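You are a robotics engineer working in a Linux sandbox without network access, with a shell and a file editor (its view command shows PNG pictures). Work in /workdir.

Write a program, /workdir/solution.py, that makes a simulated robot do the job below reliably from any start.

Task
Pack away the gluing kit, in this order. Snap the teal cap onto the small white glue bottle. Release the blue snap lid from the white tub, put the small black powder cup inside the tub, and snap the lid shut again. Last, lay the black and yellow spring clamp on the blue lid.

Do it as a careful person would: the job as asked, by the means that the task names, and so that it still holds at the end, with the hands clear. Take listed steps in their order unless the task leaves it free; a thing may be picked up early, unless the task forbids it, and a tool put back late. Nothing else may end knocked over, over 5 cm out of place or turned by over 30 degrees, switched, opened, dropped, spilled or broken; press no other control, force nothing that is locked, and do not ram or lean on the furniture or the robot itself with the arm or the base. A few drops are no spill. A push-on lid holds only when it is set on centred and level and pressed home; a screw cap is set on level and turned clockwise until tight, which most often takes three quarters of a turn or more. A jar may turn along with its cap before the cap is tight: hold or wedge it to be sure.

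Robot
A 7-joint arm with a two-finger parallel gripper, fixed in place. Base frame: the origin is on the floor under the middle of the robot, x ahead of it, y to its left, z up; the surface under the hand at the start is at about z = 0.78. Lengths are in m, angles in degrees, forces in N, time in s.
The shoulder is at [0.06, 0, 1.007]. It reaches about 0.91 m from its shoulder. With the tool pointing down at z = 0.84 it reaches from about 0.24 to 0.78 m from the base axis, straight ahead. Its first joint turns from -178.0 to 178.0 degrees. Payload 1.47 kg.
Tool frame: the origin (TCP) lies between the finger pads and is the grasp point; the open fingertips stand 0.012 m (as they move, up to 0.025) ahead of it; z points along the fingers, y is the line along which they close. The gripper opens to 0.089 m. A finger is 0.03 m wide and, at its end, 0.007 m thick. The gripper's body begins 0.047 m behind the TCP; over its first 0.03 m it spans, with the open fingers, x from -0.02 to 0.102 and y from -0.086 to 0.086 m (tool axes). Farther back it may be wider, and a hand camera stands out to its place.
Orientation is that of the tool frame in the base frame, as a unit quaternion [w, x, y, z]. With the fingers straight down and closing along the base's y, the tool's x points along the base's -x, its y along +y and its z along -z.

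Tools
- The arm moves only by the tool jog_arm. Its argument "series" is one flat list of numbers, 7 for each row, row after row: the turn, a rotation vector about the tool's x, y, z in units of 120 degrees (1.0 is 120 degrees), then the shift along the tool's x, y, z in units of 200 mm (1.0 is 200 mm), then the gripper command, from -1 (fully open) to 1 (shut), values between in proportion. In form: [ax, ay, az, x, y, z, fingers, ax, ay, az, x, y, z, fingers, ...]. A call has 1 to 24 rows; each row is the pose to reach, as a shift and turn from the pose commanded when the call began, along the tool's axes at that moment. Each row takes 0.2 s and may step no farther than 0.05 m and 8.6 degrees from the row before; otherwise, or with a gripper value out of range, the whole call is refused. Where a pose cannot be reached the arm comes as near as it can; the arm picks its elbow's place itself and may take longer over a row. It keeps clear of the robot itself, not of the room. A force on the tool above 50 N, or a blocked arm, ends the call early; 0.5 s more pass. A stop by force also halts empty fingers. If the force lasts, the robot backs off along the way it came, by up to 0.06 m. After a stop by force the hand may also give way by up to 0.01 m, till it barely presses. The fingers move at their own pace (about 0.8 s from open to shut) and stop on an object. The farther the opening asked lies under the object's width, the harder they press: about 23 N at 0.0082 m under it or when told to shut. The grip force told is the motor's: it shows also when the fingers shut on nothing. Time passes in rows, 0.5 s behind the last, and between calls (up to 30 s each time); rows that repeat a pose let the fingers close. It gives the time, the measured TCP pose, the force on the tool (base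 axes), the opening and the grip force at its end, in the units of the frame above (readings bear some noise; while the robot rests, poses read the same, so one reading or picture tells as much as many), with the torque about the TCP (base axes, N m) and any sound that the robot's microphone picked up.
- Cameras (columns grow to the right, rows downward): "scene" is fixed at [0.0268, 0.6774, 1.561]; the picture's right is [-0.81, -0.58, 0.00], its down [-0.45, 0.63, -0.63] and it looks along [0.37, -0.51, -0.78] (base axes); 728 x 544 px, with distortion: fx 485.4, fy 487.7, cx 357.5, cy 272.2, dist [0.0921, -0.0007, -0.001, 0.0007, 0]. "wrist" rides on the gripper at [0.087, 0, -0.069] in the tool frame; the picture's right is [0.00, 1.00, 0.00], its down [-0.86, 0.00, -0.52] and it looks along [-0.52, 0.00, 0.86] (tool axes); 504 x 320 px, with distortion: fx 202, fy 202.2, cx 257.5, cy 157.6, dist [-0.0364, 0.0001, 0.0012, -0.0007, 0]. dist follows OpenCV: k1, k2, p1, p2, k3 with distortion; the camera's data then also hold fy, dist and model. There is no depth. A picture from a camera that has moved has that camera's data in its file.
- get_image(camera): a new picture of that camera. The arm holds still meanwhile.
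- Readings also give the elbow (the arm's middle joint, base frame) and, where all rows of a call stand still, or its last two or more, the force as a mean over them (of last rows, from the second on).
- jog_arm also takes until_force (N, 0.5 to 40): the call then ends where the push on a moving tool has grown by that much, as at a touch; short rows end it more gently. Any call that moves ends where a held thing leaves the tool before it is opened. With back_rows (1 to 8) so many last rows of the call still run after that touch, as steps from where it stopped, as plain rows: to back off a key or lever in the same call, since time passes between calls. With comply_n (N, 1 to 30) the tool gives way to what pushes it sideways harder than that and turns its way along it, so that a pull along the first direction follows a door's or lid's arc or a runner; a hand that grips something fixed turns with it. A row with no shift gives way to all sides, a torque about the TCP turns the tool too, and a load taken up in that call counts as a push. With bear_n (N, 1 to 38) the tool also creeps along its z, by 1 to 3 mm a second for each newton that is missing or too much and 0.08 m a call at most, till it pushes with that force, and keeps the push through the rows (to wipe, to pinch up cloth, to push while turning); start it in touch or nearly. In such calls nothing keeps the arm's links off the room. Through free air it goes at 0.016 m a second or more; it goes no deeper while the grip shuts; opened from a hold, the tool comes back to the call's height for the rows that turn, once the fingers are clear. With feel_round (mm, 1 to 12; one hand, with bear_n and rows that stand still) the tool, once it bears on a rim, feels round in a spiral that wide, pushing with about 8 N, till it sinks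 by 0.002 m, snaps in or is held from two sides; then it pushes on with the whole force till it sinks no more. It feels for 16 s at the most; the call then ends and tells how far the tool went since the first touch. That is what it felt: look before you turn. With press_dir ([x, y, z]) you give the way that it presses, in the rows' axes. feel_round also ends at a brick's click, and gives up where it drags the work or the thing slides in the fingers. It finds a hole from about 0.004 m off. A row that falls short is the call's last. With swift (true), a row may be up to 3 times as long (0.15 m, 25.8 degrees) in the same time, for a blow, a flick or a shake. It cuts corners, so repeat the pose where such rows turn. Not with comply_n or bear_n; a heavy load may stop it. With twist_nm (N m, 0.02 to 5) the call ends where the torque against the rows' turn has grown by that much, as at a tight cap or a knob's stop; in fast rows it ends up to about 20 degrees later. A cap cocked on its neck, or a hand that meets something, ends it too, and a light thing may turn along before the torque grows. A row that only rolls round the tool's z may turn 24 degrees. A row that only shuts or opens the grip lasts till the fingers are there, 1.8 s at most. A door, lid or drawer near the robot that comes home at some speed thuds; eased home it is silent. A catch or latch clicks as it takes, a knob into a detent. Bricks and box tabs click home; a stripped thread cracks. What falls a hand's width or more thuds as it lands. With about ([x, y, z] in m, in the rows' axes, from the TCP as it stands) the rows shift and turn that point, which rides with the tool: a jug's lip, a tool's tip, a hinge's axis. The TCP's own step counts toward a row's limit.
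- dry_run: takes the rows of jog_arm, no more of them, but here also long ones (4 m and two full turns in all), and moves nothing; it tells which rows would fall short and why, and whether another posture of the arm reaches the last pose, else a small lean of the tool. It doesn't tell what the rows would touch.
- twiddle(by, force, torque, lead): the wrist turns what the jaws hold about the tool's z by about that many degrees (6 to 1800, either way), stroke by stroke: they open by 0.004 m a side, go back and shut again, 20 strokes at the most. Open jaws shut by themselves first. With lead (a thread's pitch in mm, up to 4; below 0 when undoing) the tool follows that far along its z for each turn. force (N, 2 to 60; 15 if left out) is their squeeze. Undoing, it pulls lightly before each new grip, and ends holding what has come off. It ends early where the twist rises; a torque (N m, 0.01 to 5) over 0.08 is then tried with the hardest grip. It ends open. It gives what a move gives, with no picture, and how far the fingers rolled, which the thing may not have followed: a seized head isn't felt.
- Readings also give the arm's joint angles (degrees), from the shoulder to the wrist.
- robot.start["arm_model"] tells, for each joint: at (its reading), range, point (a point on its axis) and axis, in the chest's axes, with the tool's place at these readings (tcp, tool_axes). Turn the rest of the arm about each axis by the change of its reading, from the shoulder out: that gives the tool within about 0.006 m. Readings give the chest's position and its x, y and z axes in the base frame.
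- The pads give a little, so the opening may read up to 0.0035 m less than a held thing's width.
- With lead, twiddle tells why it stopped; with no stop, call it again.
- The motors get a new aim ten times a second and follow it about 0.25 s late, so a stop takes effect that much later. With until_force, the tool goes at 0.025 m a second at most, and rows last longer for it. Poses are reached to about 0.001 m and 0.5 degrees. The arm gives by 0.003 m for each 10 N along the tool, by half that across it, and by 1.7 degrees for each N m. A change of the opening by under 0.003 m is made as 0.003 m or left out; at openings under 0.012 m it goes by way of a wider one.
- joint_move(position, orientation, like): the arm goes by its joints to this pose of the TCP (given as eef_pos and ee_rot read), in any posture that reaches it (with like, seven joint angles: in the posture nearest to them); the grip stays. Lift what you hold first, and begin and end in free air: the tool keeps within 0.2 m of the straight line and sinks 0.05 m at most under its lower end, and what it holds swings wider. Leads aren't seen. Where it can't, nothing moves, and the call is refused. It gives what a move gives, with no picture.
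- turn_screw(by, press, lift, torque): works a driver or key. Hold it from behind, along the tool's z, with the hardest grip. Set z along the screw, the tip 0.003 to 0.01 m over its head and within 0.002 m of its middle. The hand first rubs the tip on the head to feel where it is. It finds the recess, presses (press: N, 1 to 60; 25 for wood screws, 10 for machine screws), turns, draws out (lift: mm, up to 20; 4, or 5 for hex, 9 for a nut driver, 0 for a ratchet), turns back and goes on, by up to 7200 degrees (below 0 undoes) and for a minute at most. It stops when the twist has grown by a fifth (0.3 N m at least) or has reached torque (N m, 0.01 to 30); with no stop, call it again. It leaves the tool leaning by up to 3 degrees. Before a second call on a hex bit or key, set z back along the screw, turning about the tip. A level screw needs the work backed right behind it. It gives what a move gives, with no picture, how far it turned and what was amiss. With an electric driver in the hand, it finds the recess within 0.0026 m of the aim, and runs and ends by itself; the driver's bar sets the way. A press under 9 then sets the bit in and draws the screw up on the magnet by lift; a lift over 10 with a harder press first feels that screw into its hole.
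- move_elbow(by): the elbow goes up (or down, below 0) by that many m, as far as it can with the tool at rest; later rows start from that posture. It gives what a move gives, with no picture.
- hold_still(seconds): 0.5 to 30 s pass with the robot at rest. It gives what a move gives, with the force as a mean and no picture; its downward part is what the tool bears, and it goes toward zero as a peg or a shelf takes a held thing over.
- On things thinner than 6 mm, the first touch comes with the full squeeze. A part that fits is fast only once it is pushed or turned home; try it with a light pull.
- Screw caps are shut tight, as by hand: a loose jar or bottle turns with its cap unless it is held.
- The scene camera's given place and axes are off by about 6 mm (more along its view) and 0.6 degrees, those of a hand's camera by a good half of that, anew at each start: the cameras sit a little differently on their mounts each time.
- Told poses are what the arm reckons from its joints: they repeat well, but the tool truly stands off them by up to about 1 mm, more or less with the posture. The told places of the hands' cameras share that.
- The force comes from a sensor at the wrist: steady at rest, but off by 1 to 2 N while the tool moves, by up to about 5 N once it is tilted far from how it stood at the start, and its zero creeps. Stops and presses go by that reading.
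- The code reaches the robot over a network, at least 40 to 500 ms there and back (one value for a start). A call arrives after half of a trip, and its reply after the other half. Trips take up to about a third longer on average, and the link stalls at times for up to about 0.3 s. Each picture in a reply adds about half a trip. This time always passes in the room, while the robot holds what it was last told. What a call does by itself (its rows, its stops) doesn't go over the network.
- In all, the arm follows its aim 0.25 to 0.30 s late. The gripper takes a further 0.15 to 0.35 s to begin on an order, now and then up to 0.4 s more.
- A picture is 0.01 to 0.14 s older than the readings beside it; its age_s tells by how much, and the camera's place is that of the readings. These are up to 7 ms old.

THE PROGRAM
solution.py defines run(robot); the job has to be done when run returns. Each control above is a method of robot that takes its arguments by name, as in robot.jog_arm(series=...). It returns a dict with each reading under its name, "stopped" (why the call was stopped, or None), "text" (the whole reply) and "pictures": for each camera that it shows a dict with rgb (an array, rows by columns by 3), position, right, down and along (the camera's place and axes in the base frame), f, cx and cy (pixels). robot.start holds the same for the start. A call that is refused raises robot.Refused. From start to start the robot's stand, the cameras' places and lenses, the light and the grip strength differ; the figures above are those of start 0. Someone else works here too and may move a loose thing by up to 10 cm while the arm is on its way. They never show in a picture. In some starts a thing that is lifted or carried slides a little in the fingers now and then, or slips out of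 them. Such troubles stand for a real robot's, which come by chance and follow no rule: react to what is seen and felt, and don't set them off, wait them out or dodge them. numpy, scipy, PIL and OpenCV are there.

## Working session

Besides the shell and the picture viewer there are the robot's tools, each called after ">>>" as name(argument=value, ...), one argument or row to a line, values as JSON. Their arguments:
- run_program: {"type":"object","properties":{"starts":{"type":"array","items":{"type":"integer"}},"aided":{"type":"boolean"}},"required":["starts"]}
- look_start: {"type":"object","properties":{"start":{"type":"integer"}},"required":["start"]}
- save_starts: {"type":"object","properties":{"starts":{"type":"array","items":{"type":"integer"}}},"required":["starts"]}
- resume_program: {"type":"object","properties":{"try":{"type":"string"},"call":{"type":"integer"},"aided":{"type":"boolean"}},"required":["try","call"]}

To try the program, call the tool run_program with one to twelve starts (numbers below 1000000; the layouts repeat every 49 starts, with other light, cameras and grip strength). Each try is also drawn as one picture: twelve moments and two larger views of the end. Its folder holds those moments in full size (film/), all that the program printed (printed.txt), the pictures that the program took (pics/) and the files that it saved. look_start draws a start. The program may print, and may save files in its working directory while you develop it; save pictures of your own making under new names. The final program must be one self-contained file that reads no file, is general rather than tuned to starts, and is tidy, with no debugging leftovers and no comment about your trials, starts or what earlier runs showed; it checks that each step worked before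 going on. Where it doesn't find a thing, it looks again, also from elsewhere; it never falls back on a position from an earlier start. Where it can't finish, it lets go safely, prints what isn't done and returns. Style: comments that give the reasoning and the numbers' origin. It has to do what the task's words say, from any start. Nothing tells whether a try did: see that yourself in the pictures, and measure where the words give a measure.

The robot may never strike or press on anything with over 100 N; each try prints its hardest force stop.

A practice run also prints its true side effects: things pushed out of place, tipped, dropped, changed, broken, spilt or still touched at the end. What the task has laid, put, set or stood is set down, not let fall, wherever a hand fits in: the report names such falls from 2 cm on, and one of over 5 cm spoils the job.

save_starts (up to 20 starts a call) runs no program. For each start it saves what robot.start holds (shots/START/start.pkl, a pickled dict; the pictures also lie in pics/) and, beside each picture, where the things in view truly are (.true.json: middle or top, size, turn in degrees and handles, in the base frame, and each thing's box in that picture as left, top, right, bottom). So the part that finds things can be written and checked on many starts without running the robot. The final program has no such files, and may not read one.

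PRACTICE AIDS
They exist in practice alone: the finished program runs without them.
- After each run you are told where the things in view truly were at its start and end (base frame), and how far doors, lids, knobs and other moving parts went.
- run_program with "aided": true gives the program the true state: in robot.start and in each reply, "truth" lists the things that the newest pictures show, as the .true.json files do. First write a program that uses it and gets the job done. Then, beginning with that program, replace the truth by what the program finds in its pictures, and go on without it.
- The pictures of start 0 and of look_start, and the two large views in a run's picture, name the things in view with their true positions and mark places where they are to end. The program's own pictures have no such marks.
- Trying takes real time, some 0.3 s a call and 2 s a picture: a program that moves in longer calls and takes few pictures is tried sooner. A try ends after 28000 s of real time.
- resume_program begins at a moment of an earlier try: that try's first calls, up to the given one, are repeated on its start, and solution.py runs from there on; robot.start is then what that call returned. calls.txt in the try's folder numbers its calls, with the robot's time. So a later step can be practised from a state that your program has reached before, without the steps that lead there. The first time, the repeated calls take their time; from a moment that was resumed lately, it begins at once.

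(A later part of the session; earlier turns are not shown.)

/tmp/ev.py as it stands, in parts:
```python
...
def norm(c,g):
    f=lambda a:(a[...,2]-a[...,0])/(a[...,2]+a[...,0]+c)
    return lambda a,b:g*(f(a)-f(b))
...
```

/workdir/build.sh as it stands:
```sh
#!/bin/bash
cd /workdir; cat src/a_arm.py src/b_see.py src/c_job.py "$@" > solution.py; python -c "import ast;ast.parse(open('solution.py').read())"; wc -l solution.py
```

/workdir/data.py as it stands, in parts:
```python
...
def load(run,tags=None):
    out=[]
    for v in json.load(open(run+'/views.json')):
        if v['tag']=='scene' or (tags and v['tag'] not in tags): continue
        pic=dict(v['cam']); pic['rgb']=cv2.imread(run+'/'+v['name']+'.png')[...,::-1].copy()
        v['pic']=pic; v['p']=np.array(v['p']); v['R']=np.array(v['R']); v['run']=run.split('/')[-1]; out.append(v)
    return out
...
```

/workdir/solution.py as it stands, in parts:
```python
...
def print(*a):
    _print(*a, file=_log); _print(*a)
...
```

>>> resume_program(
  try="072_start108",
  call=197,
  aided=true,
)

```text
start 108: the program crashed; ended at 393 s after 28 calls; force stops 0; side effects: soda tub/cap is still touched; picture: runs/083_start108/film.png
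truly, at the start (base frame, m): instant glue bottle middle [0.714, 0.135, 0.823], turned -45.0 degrees; soda tub middle [0.474, 0.262, 0.815], turned -45.0 degrees; small powder cup middle [0.58, 0.368, 0.796], turned -45.0 degrees; spring clamp middle [0.32, 0.531, 0.792], turned -45.0 degrees; tub lid middle [0.474, 0.262, 0.848], turned -45.0 degrees
truly, at the end (base frame, m): instant glue bottle middle [0.714, 0.134, 0.823], turned -45.0 degrees; soda tub middle [0.474, 0.263, 0.815], turned -47.0 degrees; small powder cup middle [0.475, 0.262, 0.806], turned -70.0 degrees; spring clamp middle [0.32, 0.531, 0.792], turned -45.0 degrees; tub lid middle [0.475, 0.263, 0.871], turned -3.0 degrees; glue cap middle [0.714, 0.134, 0.86], turned -22.0 degrees; pipe lamp body middle [0.529, 0.543, 0.836], turned -69.0 degrees; teaspoon middle [0.81, 0.223, 0.787], turned 37.0 degrees; eraser middle [0.919, 0.34, 0.786], turned 25.0 degrees
Traceback (most recent call last):
  File "solution.py", line 1332, in run
    print(job.attempt(step), job.attempt(job.lay_clamp), job.attempt(job.withdraw))
          ~~~~~~~~~~~^^^^^^
  File "solution.py", line 1200, in attempt
    step()
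    ~~~~^^
  File "solution.py", line 1330, in step
    job.shut_tub()
    ~~~~~~~~~~~~^^
  File "solution.py", line 1151, in shut_tub
    self.approach(TUB, way, ignore=[CUP])
    ~~~~~~~~~~~~~^^^^^^^^^^^^^^^^^^^^^^^^
  File "solution.py", line 1272, in g
    try: r = f(self, *a, **k)
             ~^^^^^^^^^^^^^^^
  File "solution.py", line 840, in approach
    pose = refine([*self.views[thing], view], thing, pose, thing.slack, reaches=(6, 3, 2))
                    ~~~~~~~~~~^^^^^^^
KeyError: <<run_path>.Thing object at 0x7fca7759ad70>
```

```bash
cd /workdir && d=$(ls -d runs/*_start108 | tail -1); echo $d; cut -c1-250 $d/log.txt | head -14; head -10 $d/calls.log; ./build.sh src/z_dev.py src/t_resume108b.py
```

```text
runs/083_start108
 353.6 #2 grip 0.089 -> w 0.0900 f 0.1
 364.3 #7 grip 0.083 -> w 0.0828 f 0.0
 364.3 #7 leave tle [0.714, 0.134, 0.823] t0 tub [0.474, 0.263, 0.815] t0 amp [0.32, 0.531, 0.792] t2 lid [0.474, 0.263, 0.849] t0 cap [0.714, 0.134, 0.86] t0
 367.9 #11   search blue lid v1 score 0.88 [0.475 0.264 0.844 0.007 0.013 0.   ] err [0.8 0.7 0.3] tilt 0 0.6s
 374.1 #15   confirm blue lid edged 0.91 seen 1.00 rel 1.00 err [0.8 0.7 0.1] tilt 0
 382.6 #19 approach blue lid err [0.8 0.7 0.1] tilt 0 | p [0.4958 0.2731 0.0759] yaw 203(171) pitch 0.1 w 0.0889 f 0
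 386.1 #21 grip 0.083 -> w 0.0889 f 16.6
 386.1 #22   depth 23.5 true 24.2 rel 2.3
 388.4 #24 check_grip blue lid seat [-23.4  -0.   12.2] pitch -0.3 err [ 0.2  1.2 -0.1] tilt 0
 392.5 #28 check_grip blue lid seat [-23.4  -0.   12.2] pitch -0.3 err [-0.7  0.6 -0.8] tilt 8
 392.5 #28   ! approach KeyError(<<run_path>.Thing object at 0x7fca7759ad70>) p [0.4973 0.273  0.094 ] yaw 202(170) pitch 7.8 w 0.0889 f 16
#1 352.1 jog_arm 1 {} [0.4915, 0.2717, 0.863] F [-0.4, 0.1, 0.3] w 0.09 
#2 353.6 jog_arm 3 {} [0.4915, 0.2717, 0.863] F [-0.4, 0.1, 0.3] w 0.09 
#3 357.8 jog_arm 17 {'until_force': 30} [0.4959, 0.273, 0.8481] F [-0.3, -0.1, 0.4] w 0.0889 
#4 359.3 jog_arm 3 {} [0.5044, 0.2774, 0.848] F [-0.6, 0.4, 0.3] w 0.0889 
#5 361.3 jog_arm 6 {} [0.5047, 0.2775, 0.9403] F [-0.3, -0.1, 0.2] w 0.0889 
#6 362.8 jog_arm 1 {} [0.5048, 0.2775, 0.9402] F [-0.4, -0.3, 0.2] w 0.0828 
#7 364.3 jog_arm 3 {} [0.5048, 0.2776, 0.9402] F [-0.4, -0.3, 0.5] w 0.0828 
#8 365.9 jog_arm 4 {} [0.4572, 0.2069, 0.9397] F [-0.2, -0.1, 0.3] w 0.0889 
#9 365.9 get_image 0 {} None F None w None 
#10 367.9 jog_arm 3 {} [0.4153, 0.2737, 0.9405] F [-0.4, -0.2, 0.4] w 0.0889 
1334 solution.py
```

>>> resume_program(
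  try="072_start108",
  call=197,
  aided=true,
)

```text
start 108: the program ran to its end; ended at 642 s after 174 calls; force stops 0; side effects: none; picture: runs/084_start108/film.png
truly, at the start (base frame, m): instant glue bottle middle [0.714, 0.135, 0.823], turned -45.0 degrees; soda tub middle [0.474, 0.262, 0.815], turned -45.0 degrees; small powder cup middle [0.58, 0.368, 0.796], turned -45.0 degrees; spring clamp middle [0.32, 0.531, 0.792], turned -45.0 degrees; tub lid middle [0.474, 0.262, 0.848], turned -45.0 degrees
truly, at the end (base frame, m): instant glue bottle middle [0.714, 0.134, 0.823], turned -45.0 degrees; soda tub middle [0.481, 0.265, 0.815], turned -46.0 degrees; spring clamp middle [0.493, 0.246, 0.865], turned -152.0 degrees; tub lid middle [0.481, 0.265, 0.848], turned 0.0 degrees; glue cap middle [0.714, 0.134, 0.86], turned -22.0 degrees; pipe lamp body middle [0.529, 0.543, 0.836], turned -69.0 degrees; teaspoon middle [0.81, 0.223, 0.787], turned 37.0 degrees
Setback: the lid has come along, wedged in the jaws
Setback: the lid doesn't sit deep enough in the jaws
Setback: the lid doesn't sit deep enough in the jaws
True True True
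```

```bash
cd /workdir && d=$(ls -d runs/*_start108 | tail -1); echo $d; cut -c1-250 $d/log.txt | head -24; head -22 $d/calls.log
```

```text
runs/084_start108
 353.6 #2 grip 0.089 -> w 0.0900 f 0.1
 360.6 #6 grip 0.083 -> w 0.0900 f 17.0
 360.6 #6   ! leave Setback('the lid has come along, wedged in the jaws') p [0.5037 0.2771 0.1592] yaw 203(171) pitch -0.4 w 0.0900 f 17
Setback: the lid has come along, wedged in the jaws
 373.2 #13 grip 0.089 -> w 0.0900 f 0.3
 383.9 #18 grip 0.083 -> w 0.0828 f 0.1
 383.9 #18 leave tle [0.714, 0.134, 0.823] t0 tub [0.484, 0.268, 0.815] t0 amp [0.32, 0.531, 0.792] t2 lid [0.474, 0.263, 0.852] t9 cap [0.714, 0.134, 0.86] t0
 387.8 #22   search blue lid v1 score 0.86 [ 0.475  0.264  0.847  0.067 -0.123  0.   ] err [0.7 0.9 0.3] tilt 9 0.6s
 393.1 #26   search blue lid v3 score 0.86 [ 0.475  0.264  0.847  0.062 -0.119  0.   ] err [0.9 1.3 0.2] tilt 9 0.6s
 404.4 #31   confirm blue lid edged 0.84 seen 1.00 rel 0.98 err [0.7 1.2 0.4] tilt 9
 411.6 #34 approach blue lid err [-2.3 -0.8 -0.6] tilt 8 | p [0.4541 0.2537 0.08  ] yaw 387(355) pitch -0.1 w 0.0889 f 0
 414.3 #36 grip 0.083 -> w 0.0889 f 17.5
 414.3 #37   depth 26.7 true 25.6 rel 7.8
Setback: the lid doesn't sit deep enough in the jaws
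 417.9 #39 grip 0.089 -> w 0.0889 f 0.0
 421.6 #41 leave tle [0.714, 0.134, 0.823] t0 tub [0.485, 0.268, 0.815] t0 amp [0.32, 0.531, 0.792] t2 lid [0.477, 0.265, 0.853] t8 cap [0.714, 0.134, 0.86] t0 cup [0.486, 0.267, 0.806] t2
 445.0 #57   search white tub v12 score 0.70 [0.484 0.268 0.78  0.    0.    0.   ] err [-1.3  0.4  0.1] tilt 0 0.2s
 445.0 #57   search powder cup v12 score 0.28 [0.35 0.15 0.78 0.   0.   0.  ] err [-135.7 -117.1   -9.9] tilt 2 0.2s
 458.2 #62   search blue lid v14 score 0.83 [ 0.478  0.266  0.848  0.063 -0.12   0.   ] err [ 1.3  0.6 -0.4] tilt 8 0.6s
 463.4 #66   search blue lid v16 score 0.84 [ 0.478  0.266  0.848  0.06  -0.119  0.   ] err [ 1.2  0.6 -0.5] tilt 8 0.6s
 474.4 #71   confirm blue lid edged 0.82 seen 1.00 rel 1.00 err [ 1.1  0.5 -0.4] tilt 8
 481.4 #74 approach blue lid err [-2.9 -0.5  0.6] tilt 6 | p [0.4574 0.2552 0.0802] yaw 387(354) pitch -0.0 w 0.0889 f 0
 484.3 #76 grip 0.083 -> w 0.0886 f 13.8
 484.3 #77   depth 26.3 true 25.9 rel 6.3
#1 352.1 jog_arm 1 {} [0.4915, 0.2717, 0.863] F [-0.4, 0.1, 0.3] w 0.09 
#2 353.6 jog_arm 3 {} [0.4915, 0.2717, 0.863] F [-0.4, 0.1, 0.3] w 0.09 
#3 355.2 jog_arm 4 {} [0.5044, 0.2768, 0.8635] F [-0.6, -0.1, 0.2] w 0.09 
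#4 357.1 jog_arm 5 {} [0.5036, 0.2771, 0.9395] F [-0.5, 0.2, 0.3] w 0.09 
#5 359.1 jog_arm 1 {} [0.5037, 0.2771, 0.9393] F [-0.5, 0.1, 0.5] w 0.09 
#6 360.6 jog_arm 3 {} [0.5037, 0.2771, 0.9393] F [-0.3, 0.2, 0.5] w 0.09 
#7 361.9 jog_arm 2 {} [0.4924, 0.2722, 0.9393] F [-0.3, 0.3, 0.3] w 0.09 
#8 365.0 jog_arm 7 {'until_force': 6} [0.4935, 0.2714, 0.8896] F [-0.4, -0.1, 0.7] w 0.09 
#9 366.2 jog_arm 2 {'until_force': 6} [0.4919, 0.272, 0.8885] F [-0.1, -0.1, 0.6] w 0.09 
#10 368.8 jog_arm 10 {'until_force': 2.5} [0.4926, 0.2722, 0.8656] F [-0.3, -0.9, 1.5] w 0.09 stopped in row 9: the force on the tool changed by as much a
#11 370.1 jog_arm 4 {'until_force': 3.0} [0.4927, 0.2722, 0.8656] F [-0.4, -0.2, 0.5] w 0.09 stopped in row 2: the force on the tool changed by as much a
#12 371.7 jog_arm 1 {} [0.4927, 0.2723, 0.8656] F [-0.5, -0.1, 0.3] w 0.09 
#13 373.2 jog_arm 3 {} [0.4927, 0.2723, 0.8657] F [-0.4, 0.1, 0.2] w 0.09 
#14 377.4 jog_arm 17 {'until_force': 30} [0.4977, 0.2744, 0.8502] F [-0.4, -0.3, 0.7] w 0.0889 
#15 378.9 jog_arm 3 {} [0.5057, 0.2768, 0.851] F [-0.5, 0.0, 0.2] w 0.0889 
#16 381.0 jog_arm 6 {} [0.5055, 0.277, 0.9396] F [-0.2, 0.0, 0.5] w 0.0889 
#17 382.4 jog_arm 1 {} [0.5055, 0.277, 0.9398] F [-0.2, -0.2, 0.5] w 0.0828 
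#18 383.9 jog_arm 3 {} [0.5055, 0.277, 0.9398] F [-0.4, -0.1, 0.5] w 0.0828 
#19 385.6 jog_arm 4 {} [0.4586, 0.2071, 0.9404] F [-0.7, 0.1, 0.7] w 0.0828 
#20 385.6 get_image 0 {} None F None w None 
#21 387.8 jog_arm 3 {} [0.4157, 0.2748, 0.9401] F [-0.5, -0.3, 0.6] w 0.0828 
#22 387.8 get_image 0 {} None F None w None 
```

```bash
cd /workdir && ./build.sh && awk 'length>120' solution.py | wc -l && diff solution_072.py solution.py; cp solution.py solution_085.py; rm -rf src_bak_085; cp -r src src_bak_085
```

```text
1221 solution.py
0
217c217,218
<         """Go by the joints into the plain elbow-up posture, from wherever the wrist is wound."""
---
>         """Go by the joints into the plain elbow-up posture, from wherever the wrist is wound.
>         Where the joints find no way, go straight in the present posture."""
220,221c221,225
<         self.read(self.robot.joint_move(position=[float(x) for x in p], like=[float(x) for x in posture],
<                                         orientation=[float(x) for x in quaternion]))
---
>         try:
>             self.read(self.robot.joint_move(position=[float(x) for x in p], like=[float(x) for x in posture],
>                                             orientation=[float(x) for x in quaternion]))
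>         except self.robot.Refused:
>             self.move(p, yaw, 0)
641c645
<         self.home = None                        # the stance in which it was picked up
---
>         self.home = None                        # the stance in which it is put back after a setback
855c859
<         arm = self.arm
---
>         arm, thing = self.arm, self.held
857,858c861,862
<         if self.held:
<             self.poses[self.held] = reframed(self.seat, arm.axes, arm.p)
---
>         if thing:
>             self.poses[thing] = reframed(self.seat, arm.axes, arm.p)
860c864
<             place = arm.p - heading(arm.yaw) * (0.014 if self.held is LID else 0)   # off the chord
---
>             place = arm.p - heading(arm.yaw) * (0.014 if thing is LID else 0)       # off the chord
863a868,871
>         if thing is LID and arm.width > WIDE + 0.0002 and self.raised(LID):
>             # It is wedged in the open jaws. Pads that slide down it as they back off hold it on the rim:
>             # at 3 to 1 the tub neither slides nor tips, and the lid bears 35 N when it is pressed home.
>             arm.move(arm.p - UP * 0.015 - heading(arm.yaw) * 0.005, step=0.001, within=0.01, until_force=30)
868a877,881
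>         if thing is LID:
>             arm.grip(self.hold.firm)
>             if arm.pinching():              # only on the tub is there room to slide the pads off it
>                 self.held, self.home = LID, self.laying(self.poses[TUB], LID_SEAT + 0.004, arm.yaw)
>                 raise Setback("the lid has come along, wedged in the jaws")
1169c1182
<         """Put what is still held back where it came from, and get away from the things."""
---
>         """Put back what is still held, and get away from the things."""
```

>>> run_program(
  starts=[116,117,118,119,120,121,122,123,124,125,126,127],
)

```text
start 116: the program ran to its end; ended at 447 s after 272 calls; force stops 0; side effects: none; picture: runs/085_start116/film.png
truly, at the start (base frame, m): instant glue bottle middle [0.643, 0.135, 0.823], turned -45.0 degrees; soda tub middle [0.403, 0.262, 0.815], turned -45.0 degrees; small powder cup middle [0.509, 0.368, 0.796], turned -45.0 degrees; spring clamp middle [0.25, 0.531, 0.792], turned -45.0 degrees; tub lid middle [0.403, 0.262, 0.848], turned -45.0 degrees; pipe lamp body middle [0.458, 0.543, 0.836], turned -69.0 degrees; marked pipe middle [0.24, 0.707, 0.848], turned -45.0 degrees
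truly, at the end (base frame, m): instant glue bottle middle [0.645, 0.135, 0.823], turned -45.0 degrees; soda tub middle [0.399, 0.262, 0.815], turned -47.0 degrees; spring clamp middle [0.415, 0.247, 0.865], turned -135.0 degrees; tub lid middle [0.399, 0.262, 0.848], turned -95.0 degrees; pipe lamp body middle [0.458, 0.543, 0.836], turned -69.0 degrees; glue cap middle [0.645, 0.135, 0.86], turned 0.0 degrees
The gluing kit is packed away.

start 117: the program ran to its end; ended at 429 s after 270 calls; force stops 0; side effects: none; picture: runs/085_start117/film.png
truly, at the start (base frame, m): instant glue bottle middle [0.679, 0.099, 0.823], turned -45.0 degrees; soda tub middle [0.438, 0.226, 0.815], turned -45.0 degrees; small powder cup middle [0.544, 0.333, 0.796], turned -45.0 degrees; spring clamp middle [0.285, 0.495, 0.792], turned -45.0 degrees; tub lid middle [0.438, 0.226, 0.848], turned -45.0 degrees; glue cap middle [0.608, 0.029, 0.794], turned -45.0 degrees
truly, at the end (base frame, m): instant glue bottle middle [0.681, 0.099, 0.823], turned -45.0 degrees; soda tub middle [0.433, 0.218, 0.815], turned -36.0 degrees; spring clamp middle [0.442, 0.198, 0.865], turned -158.0 degrees; tub lid middle [0.433, 0.218, 0.848], turned 2.0 degrees; glue cap middle [0.681, 0.099, 0.86], turned -45.0 degrees; pipe lamp body middle [0.494, 0.508, 0.836], turned -69.0 degrees; teaspoon middle [0.774, 0.188, 0.787], turned 37.0 degrees
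truly, parts that move: kitchen scale tare button slides from 0 (shut) to 2 (open) mm: -0 at the start, -0 to -0 on the way, -0 at the end
The gluing kit is packed away.

start 118: the program ran to its end; ended at 371 s after 262 calls; force stops 0; side effects: none; picture: runs/085_start118/film.png
truly, at the start (base frame, m): instant glue bottle middle [0.714, 0.135, 0.823], turned -45.0 degrees; soda tub middle [0.474, 0.262, 0.815], turned -45.0 degrees; small powder cup middle [0.58, 0.368, 0.796], turned -45.0 degrees; spring clamp middle [0.32, 0.531, 0.792], turned -45.0 degrees; tub lid middle [0.474, 0.262, 0.848], turned -45.0 degrees; glue cap middle [0.643, 0.064, 0.794], turned -45.0 degrees
truly, at the end (base frame, m): instant glue bottle middle [0.715, 0.136, 0.823], turned -45.0 degrees; soda tub middle [0.467, 0.261, 0.815], turned -45.0 degrees; spring clamp middle [0.475, 0.241, 0.865], turned -158.0 degrees; tub lid middle [0.467, 0.261, 0.848], turned -113.0 degrees; glue cap middle [0.715, 0.136, 0.86], turned -22.0 degrees; pipe lamp body middle [0.529, 0.543, 0.836], turned -69.0 degrees; teaspoon middle [0.81, 0.223, 0.787], turned 37.0 degrees
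truly, parts that move: kitchen scale tare button slides from 0 (shut) to 2 (open) mm: -0 at the start, -0 to -0 on the way, -0 at the end
The gluing kit is packed away.

start 119: the program ran to its end; ended at 449 s after 254 calls; force stops 0; side effects: none; picture: runs/085_start119/film.png
truly, at the start (base frame, m): instant glue bottle middle [0.679, 0.029, 0.823], turned -45.0 degrees; soda tub middle [0.438, 0.156, 0.815], turned -45.0 degrees; small powder cup middle [0.544, 0.262, 0.796], turned -45.0 degrees; spring clamp middle [0.285, 0.425, 0.792], turned -45.0 degrees; tub lid middle [0.438, 0.156, 0.848], turned -45.0 degrees; glue cap middle [0.608, -0.042, 0.794], turned -45.0 degrees
truly, at the end (base frame, m): instant glue bottle middle [0.679, 0.027, 0.823], turned -45.0 degrees; soda tub middle [0.433, 0.156, 0.815], turned -46.0 degrees; spring clamp middle [0.442, 0.135, 0.865], turned -157.0 degrees; tub lid middle [0.433, 0.156, 0.848], turned -91.0 degrees; pipe lamp body middle [0.494, 0.437, 0.836], turned -69.0 degrees; glue cap middle [0.679, 0.027, 0.86], turned -45.0 degrees
The gluing kit is packed away.

start 120: the program ran to its end; ended at 445 s after 264 calls; force stops 0; side effects: none; picture: runs/085_start120/film.png
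truly, at the start (base frame, m): instant glue bottle middle [0.643, 0.064, 0.823], turned -45.0 degrees; soda tub middle [0.403, 0.191, 0.815], turned -45.0 degrees; small powder cup middle [0.509, 0.297, 0.796], turned -45.0 degrees; spring clamp middle [0.25, 0.46, 0.792], turned -45.0 degrees; tub lid middle [0.403, 0.191, 0.848], turned -45.0 degrees; glue cap middle [0.573, -0.007, 0.794], turned -45.0 degrees
truly, at the end (base frame, m): instant glue bottle middle [0.645, 0.063, 0.823], turned -45.0 degrees; soda tub middle [0.396, 0.188, 0.815], turned -45.0 degrees; spring clamp middle [0.406, 0.167, 0.865], turned -157.0 degrees; tub lid middle [0.396, 0.188, 0.848], turned -45.0 degrees; glue cap middle [0.645, 0.063, 0.86], turned -46.0 degrees; pipe lamp body middle [0.458, 0.473, 0.836], turned -69.0 degrees; teaspoon middle [0.739, 0.152, 0.787], turned 37.0 degrees
The gluing kit is packed away.

start 121: the program ran to its end; ended at 485 s after 264 calls; force stops 0; side effects: none; picture: runs/085_start121/film.png
truly, at the start (base frame, m): instant glue bottle middle [0.643, 0.135, 0.823], turned -45.0 degrees; soda tub middle [0.403, 0.262, 0.815], turned -45.0 degrees; small powder cup middle [0.509, 0.368, 0.796], turned -45.0 degrees; spring clamp middle [0.25, 0.531, 0.792], turned -45.0 degrees; tub lid middle [0.403, 0.262, 0.848], turned -45.0 degrees; glue cap middle [0.573, 0.064, 0.794], turned -45.0 degrees
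truly, at the end (base frame, m): instant glue bottle middle [0.645, 0.134, 0.823], turned -45.0 degrees; soda tub middle [0.398, 0.258, 0.815], turned -44.0 degrees; spring clamp middle [0.384, 0.272, 0.865], turned 46.0 degrees; tub lid middle [0.398, 0.258, 0.848], turned -89.0 degrees; glue cap middle [0.645, 0.134, 0.86], turned -23.0 degrees; pipe lamp body middle [0.458, 0.543, 0.836], turned -69.0 degrees; teaspoon middle [0.739, 0.223, 0.787], turned 37.0 degrees
The gluing kit is packed away.

start 122: the program ran to its end; ended at 380 s after 268 calls; force stops 0; side effects: none; picture: runs/085_start122/film.png
truly, at the start (base frame, m): instant glue bottle middle [0.679, 0.099, 0.823], turned -45.0 degrees; soda tub middle [0.438, 0.226, 0.815], turned -45.0 degrees; small powder cup middle [0.544, 0.333, 0.796], turned -45.0 degrees; spring clamp middle [0.285, 0.495, 0.792], turned -45.0 degrees; tub lid middle [0.438, 0.226, 0.848], turned -45.0 degrees; marked pipe middle [0.276, 0.672, 0.848], turned -45.0 degrees; pipe lamp body middle [0.494, 0.508, 0.836], turned -69.0 degrees
truly, at the end (base frame, m): instant glue bottle middle [0.679, 0.099, 0.823], turned -45.0 degrees; soda tub middle [0.433, 0.227, 0.815], turned -46.0 degrees; spring clamp middle [0.442, 0.207, 0.865], turned -158.0 degrees; tub lid middle [0.433, 0.227, 0.848], turned -69.0 degrees; glue cap middle [0.679, 0.099, 0.86], turned -38.0 degrees; pipe lamp body middle [0.494, 0.508, 0.836], turned -69.0 degrees; teaspoon middle [0.774, 0.188, 0.787], turned 37.0 degrees
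truly, parts that move: test lamp switch turns from -12 (shut) to 12 (open) degrees: -12 at the start, -12 to -12 on the way, -12 at the end
The gluing kit is packed away.

start 123: the program ran to its end; ended at 373 s after 263 calls; force stops 0; side effects: none; picture: runs/085_start123/film.png
truly, at the start (base frame, m): instant glue bottle middle [0.679, 0.028, 0.823], turned -45.0 degrees; soda tub middle [0.438, 0.156, 0.815], turned -45.0 degrees; small powder cup middle [0.544, 0.262, 0.796], turned -45.0 degrees; spring clamp middle [0.285, 0.425, 0.792], turned -45.0 degrees; tub lid middle [0.438, 0.156, 0.848], turned -45.0 degrees; glue cap middle [0.608, -0.042, 0.794], turned -45.0 degrees
truly, at the end (base frame, m): instant glue bottle middle [0.679, 0.027, 0.823], turned -45.0 degrees; soda tub middle [0.433, 0.156, 0.815], turned -46.0 degrees; spring clamp middle [0.446, 0.139, 0.865], turned -157.0 degrees; tub lid middle [0.433, 0.156, 0.848], turned -92.0 degrees; glue cap middle [0.679, 0.027, 0.86], turned -45.0 degrees; pipe lamp body middle [0.494, 0.437, 0.836], turned -69.0 degrees
truly, parts that move: kitchen scale tare button slides from 0 (shut) to 2 (open) mm: -0 at the start, -0 to -0 on the way, -0 at the end; test lamp switch turns from -12 (shut) to 12 (open) degrees: -12 at the start, -12 to -12 on the way, -12 at the end
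The gluing kit is packed away.

start 124: the program ran to its end; ended at 471 s after 320 calls; force stops 0; side effects: none; picture: runs/085_start124/film.png
truly, at the start (base frame, m): instant glue bottle middle [0.643, 0.064, 0.823], turned -45.0 degrees; soda tub middle [0.403, 0.191, 0.815], turned -45.0 degrees; small powder cup middle [0.509, 0.297, 0.796], turned -45.0 degrees; spring clamp middle [0.25, 0.46, 0.792], turned -45.0 degrees; tub lid middle [0.403, 0.191, 0.848], turned -45.0 degrees; glue cap middle [0.573, -0.007, 0.794], turned -45.0 degrees
truly, at the end (base frame, m): instant glue bottle middle [0.645, 0.063, 0.823], turned -45.0 degrees; soda tub middle [0.396, 0.193, 0.815], turned -44.0 degrees; spring clamp middle [0.385, 0.212, 0.865], turned 34.0 degrees; tub lid middle [0.396, 0.193, 0.848], turned -104.0 degrees; glue cap middle [0.645, 0.063, 0.86], turned -46.0 degrees; pipe lamp body middle [0.458, 0.473, 0.836], turned -69.0 degrees
Setback: the lid doesn't sit deep enough in the jaws
The gluing kit is packed away.

start 125: the program ran to its end; ended at 494 s after 295 calls; force stops 0; side effects: none; picture: runs/085_start125/film.png
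truly, at the start (base frame, m): instant glue bottle middle [0.643, 0.134, 0.823], turned -45.0 degrees; soda tub middle [0.403, 0.262, 0.815], turned -45.0 degrees; small powder cup middle [0.509, 0.368, 0.796], turned -45.0 degrees; spring clamp middle [0.25, 0.531, 0.792], turned -45.0 degrees; tub lid middle [0.403, 0.262, 0.848], turned -45.0 degrees; glue cap middle [0.573, 0.064, 0.794], turned -45.0 degrees
truly, at the end (base frame, m): instant glue bottle middle [0.645, 0.135, 0.823], turned -45.0 degrees; soda tub middle [0.398, 0.262, 0.815], turned -46.0 degrees; spring clamp middle [0.383, 0.279, 0.865], turned 46.0 degrees; tub lid middle [0.398, 0.262, 0.848], turned 22.0 degrees; glue cap middle [0.645, 0.135, 0.86], turned -22.0 degrees; pipe lamp body middle [0.459, 0.543, 0.836], turned -69.0 degrees; teaspoon middle [0.739, 0.223, 0.787], turned 37.0 degrees
truly, parts that move: kitchen scale tare button slides from 0 (shut) to 2 (open) mm: -0 at the start, -0 to -0 on the way, -0 at the end
The gluing kit is packed away.

start 126: the program ran to its end; ended at 422 s after 273 calls; force stops 0; side effects: none; picture: runs/085_start126/film.png
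truly, at the start (base frame, m): instant glue bottle middle [0.679, 0.099, 0.823], turned -45.0 degrees; soda tub middle [0.438, 0.226, 0.815], turned -45.0 degrees; small powder cup middle [0.544, 0.333, 0.796], turned -45.0 degrees; spring clamp middle [0.285, 0.495, 0.792], turned -45.0 degrees; tub lid middle [0.438, 0.226, 0.848], turned -45.0 degrees; marked pipe middle [0.276, 0.672, 0.848], turned -45.0 degrees; pipe cradle middle [0.276, 0.672, 0.798], turned -45.0 degrees; pipe lamp body middle [0.494, 0.508, 0.836], turned -69.0 degrees
truly, at the end (base frame, m): instant glue bottle middle [0.68, 0.099, 0.823], turned -45.0 degrees; soda tub middle [0.433, 0.225, 0.815], turned -47.0 degrees; spring clamp middle [0.443, 0.207, 0.865], turned -158.0 degrees; tub lid middle [0.433, 0.225, 0.848], turned -4.0 degrees; glue cap middle [0.68, 0.099, 0.86], turned -45.0 degrees; pipe lamp body middle [0.494, 0.508, 0.836], turned -69.0 degrees; teaspoon middle [0.774, 0.188, 0.787], turned 37.0 degrees
truly, parts that move: test lamp switch turns from -12 (shut) to 12 (open) degrees: -12 at the start, -12 to -12 on the way, -12 at the end
The gluing kit is packed away.

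start 127: the program ran to its end; ended at 485 s after 322 calls; force stops 0; side effects: none; picture: runs/085_start127/film.png
truly, at the start (base frame, m): instant glue bottle middle [0.643, 0.064, 0.823], turned -45.0 degrees; soda tub middle [0.403, 0.191, 0.815], turned -45.0 degrees; small powder cup middle [0.509, 0.297, 0.796], turned -45.0 degrees; spring clamp middle [0.25, 0.46, 0.792], turned -45.0 degrees; tub lid middle [0.403, 0.191, 0.848], turned -45.0 degrees; marked pipe middle [0.24, 0.636, 0.848], turned -45.0 degrees; pipe lamp body middle [0.458, 0.473, 0.836], turned -69.0 degrees; pipe cradle middle [0.24, 0.636, 0.798], turned -45.0 degrees; bracket box middle [0.364, 0.69, 0.8], turned -37.0 degrees
truly, at the end (base frame, m): instant glue bottle middle [0.645, 0.063, 0.823], turned -46.0 degrees; soda tub middle [0.388, 0.191, 0.815], turned -44.0 degrees; spring clamp middle [0.397, 0.171, 0.865], turned -152.0 degrees; tub lid middle [0.388, 0.191, 0.848], turned -64.0 degrees; glue cap middle [0.645, 0.063, 0.86], turned -45.0 degrees; pipe lamp body middle [0.458, 0.473, 0.836], turned -69.0 degrees
Setback: the lid doesn't sit deep enough in the jaws
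Setback: the lid doesn't sit deep enough in the jaws
The gluing kit is packed away.
```

```bash
cd /workdir && cmp solution.py solution_085.py && cat > cupshots.py <<'EOF'
import sys, glob, json, re, cv2, numpy as np
# for each run: the last wrist picture that shows the open tub from above before the lid goes back, and the last picture of all
out=[]
for d in sorted(glob.glob('runs/%s_start*' % sys.argv[1])):
    fs=sorted(glob.glob(d+'/pics/*_wrist.png'))
    last=cv2.imread(fs[-1]); cam=json.load(open(fs[-1][:-3]+'json'))
    out.append((d,fs,cam))
print(out[0][2])
EOF
python cupshots.py 085; ls runs/085_start127/film
```

```text
{'position': [0.4134, 0.3228, 1.0086], 'right': [0.6074, -0.7944, -0.0013], 'down': [-0.6806, -0.5213, 0.5149], 'along': [-0.4097, -0.3119, -0.8572], 'f': 202.0, 'cx': 257.5, 'cy': 157.6, 'fy': 202.2, 'dist': [-0.0364, 0.0001, 0.0012, -0.0007, 0], 'model': 'radial', 'age_s': 0.095}
00_0s.png
01_17s.png
02_45s.png
03_83s.png
04_108s.png
05_136s.png
06_164s.png
07_209s.png
08_259s.png
09_327s.png
10_407s.png
11_485s.png
```

View /workdir/runs/085_start127/film.png

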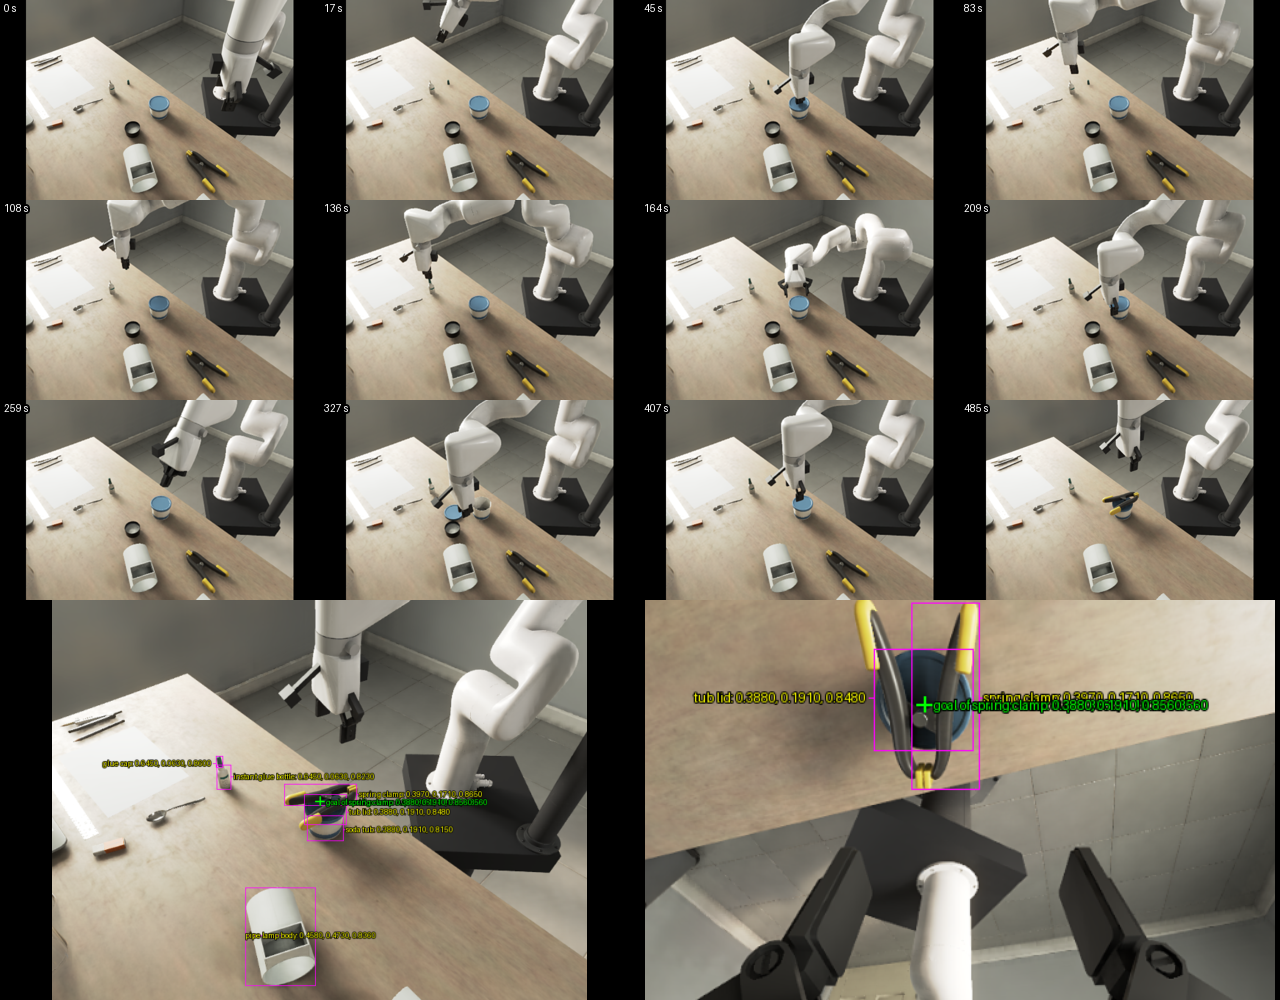

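```bash
cd /workdir && cat > cupshots.py <<'EOF'
import sys, glob, json, cv2, numpy as np
# per run: the last look from above in which the tub's mouth is open (dark, not blue)
tubs=[(0.403,0.262),(0.438,0.226),(0.474,0.262),(0.438,0.156),(0.403,0.191)]
tiles=[]
for d in sorted(glob.glob('runs/%s_start*' % sys.argv[1])):
    fs=sorted(glob.glob(d+'/pics/*_wrist.png'))
    def cam(f): return json.load(open(f[:-3]+'json'))
    c=cam(fs[-1]); c2=cam(fs[-2])
    mid=(np.array(c['position'])+np.array(c2['position']))/2
    a=np.array(c['along'])[:2]; tub=mid[:2]+a/np.linalg.norm(a)*0.047
    best=None
    for f in fs[:-2]:
        c=cam(f)
        if abs(c['position'][2]-1.009)>0.004: continue
        l=np.array([c['right'],c['down'],c['along']])@(np.array([*tub,0.82])-c['position'])
        u,v=int(c['cx']+c['f']*l[0]/l[2]),int(c['cy']+c['f']*l[1]/l[2])
        if np.hypot(*(tub-c['position'][:2]))>0.08 or not(60<u<444 and 20<v<260): continue
        im=cv2.imread(f); p=im[v-12:v+12,u-12:u+12].reshape(-1,3).mean(0)
        if p[0]<p[2]*1.25+5:
            im=cv2.copyMakeBorder(im,80,80,80,80,cv2.BORDER_CONSTANT); best=(f,im[v:v+160,u:u+160])
    t=cv2.resize(best[1],(300,300)) if best else np.zeros((300,300,3),np.uint8)
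    cv2.putText(t,d.split('_start')[1]+' '+(best[0][-13:-10] if best else ''),(4,18),0,0.6,(0,255,255),2); tiles.append(t)
while len(tiles)%4: tiles.append(tiles[0]*0)
cv2.imwrite('/tmp/cups.png',np.vstack([np.hstack(tiles[i:i+4]) for i in range(0,len(tiles),4)]))
EOF
python cupshots.py 085
```

```text
(no output)
```

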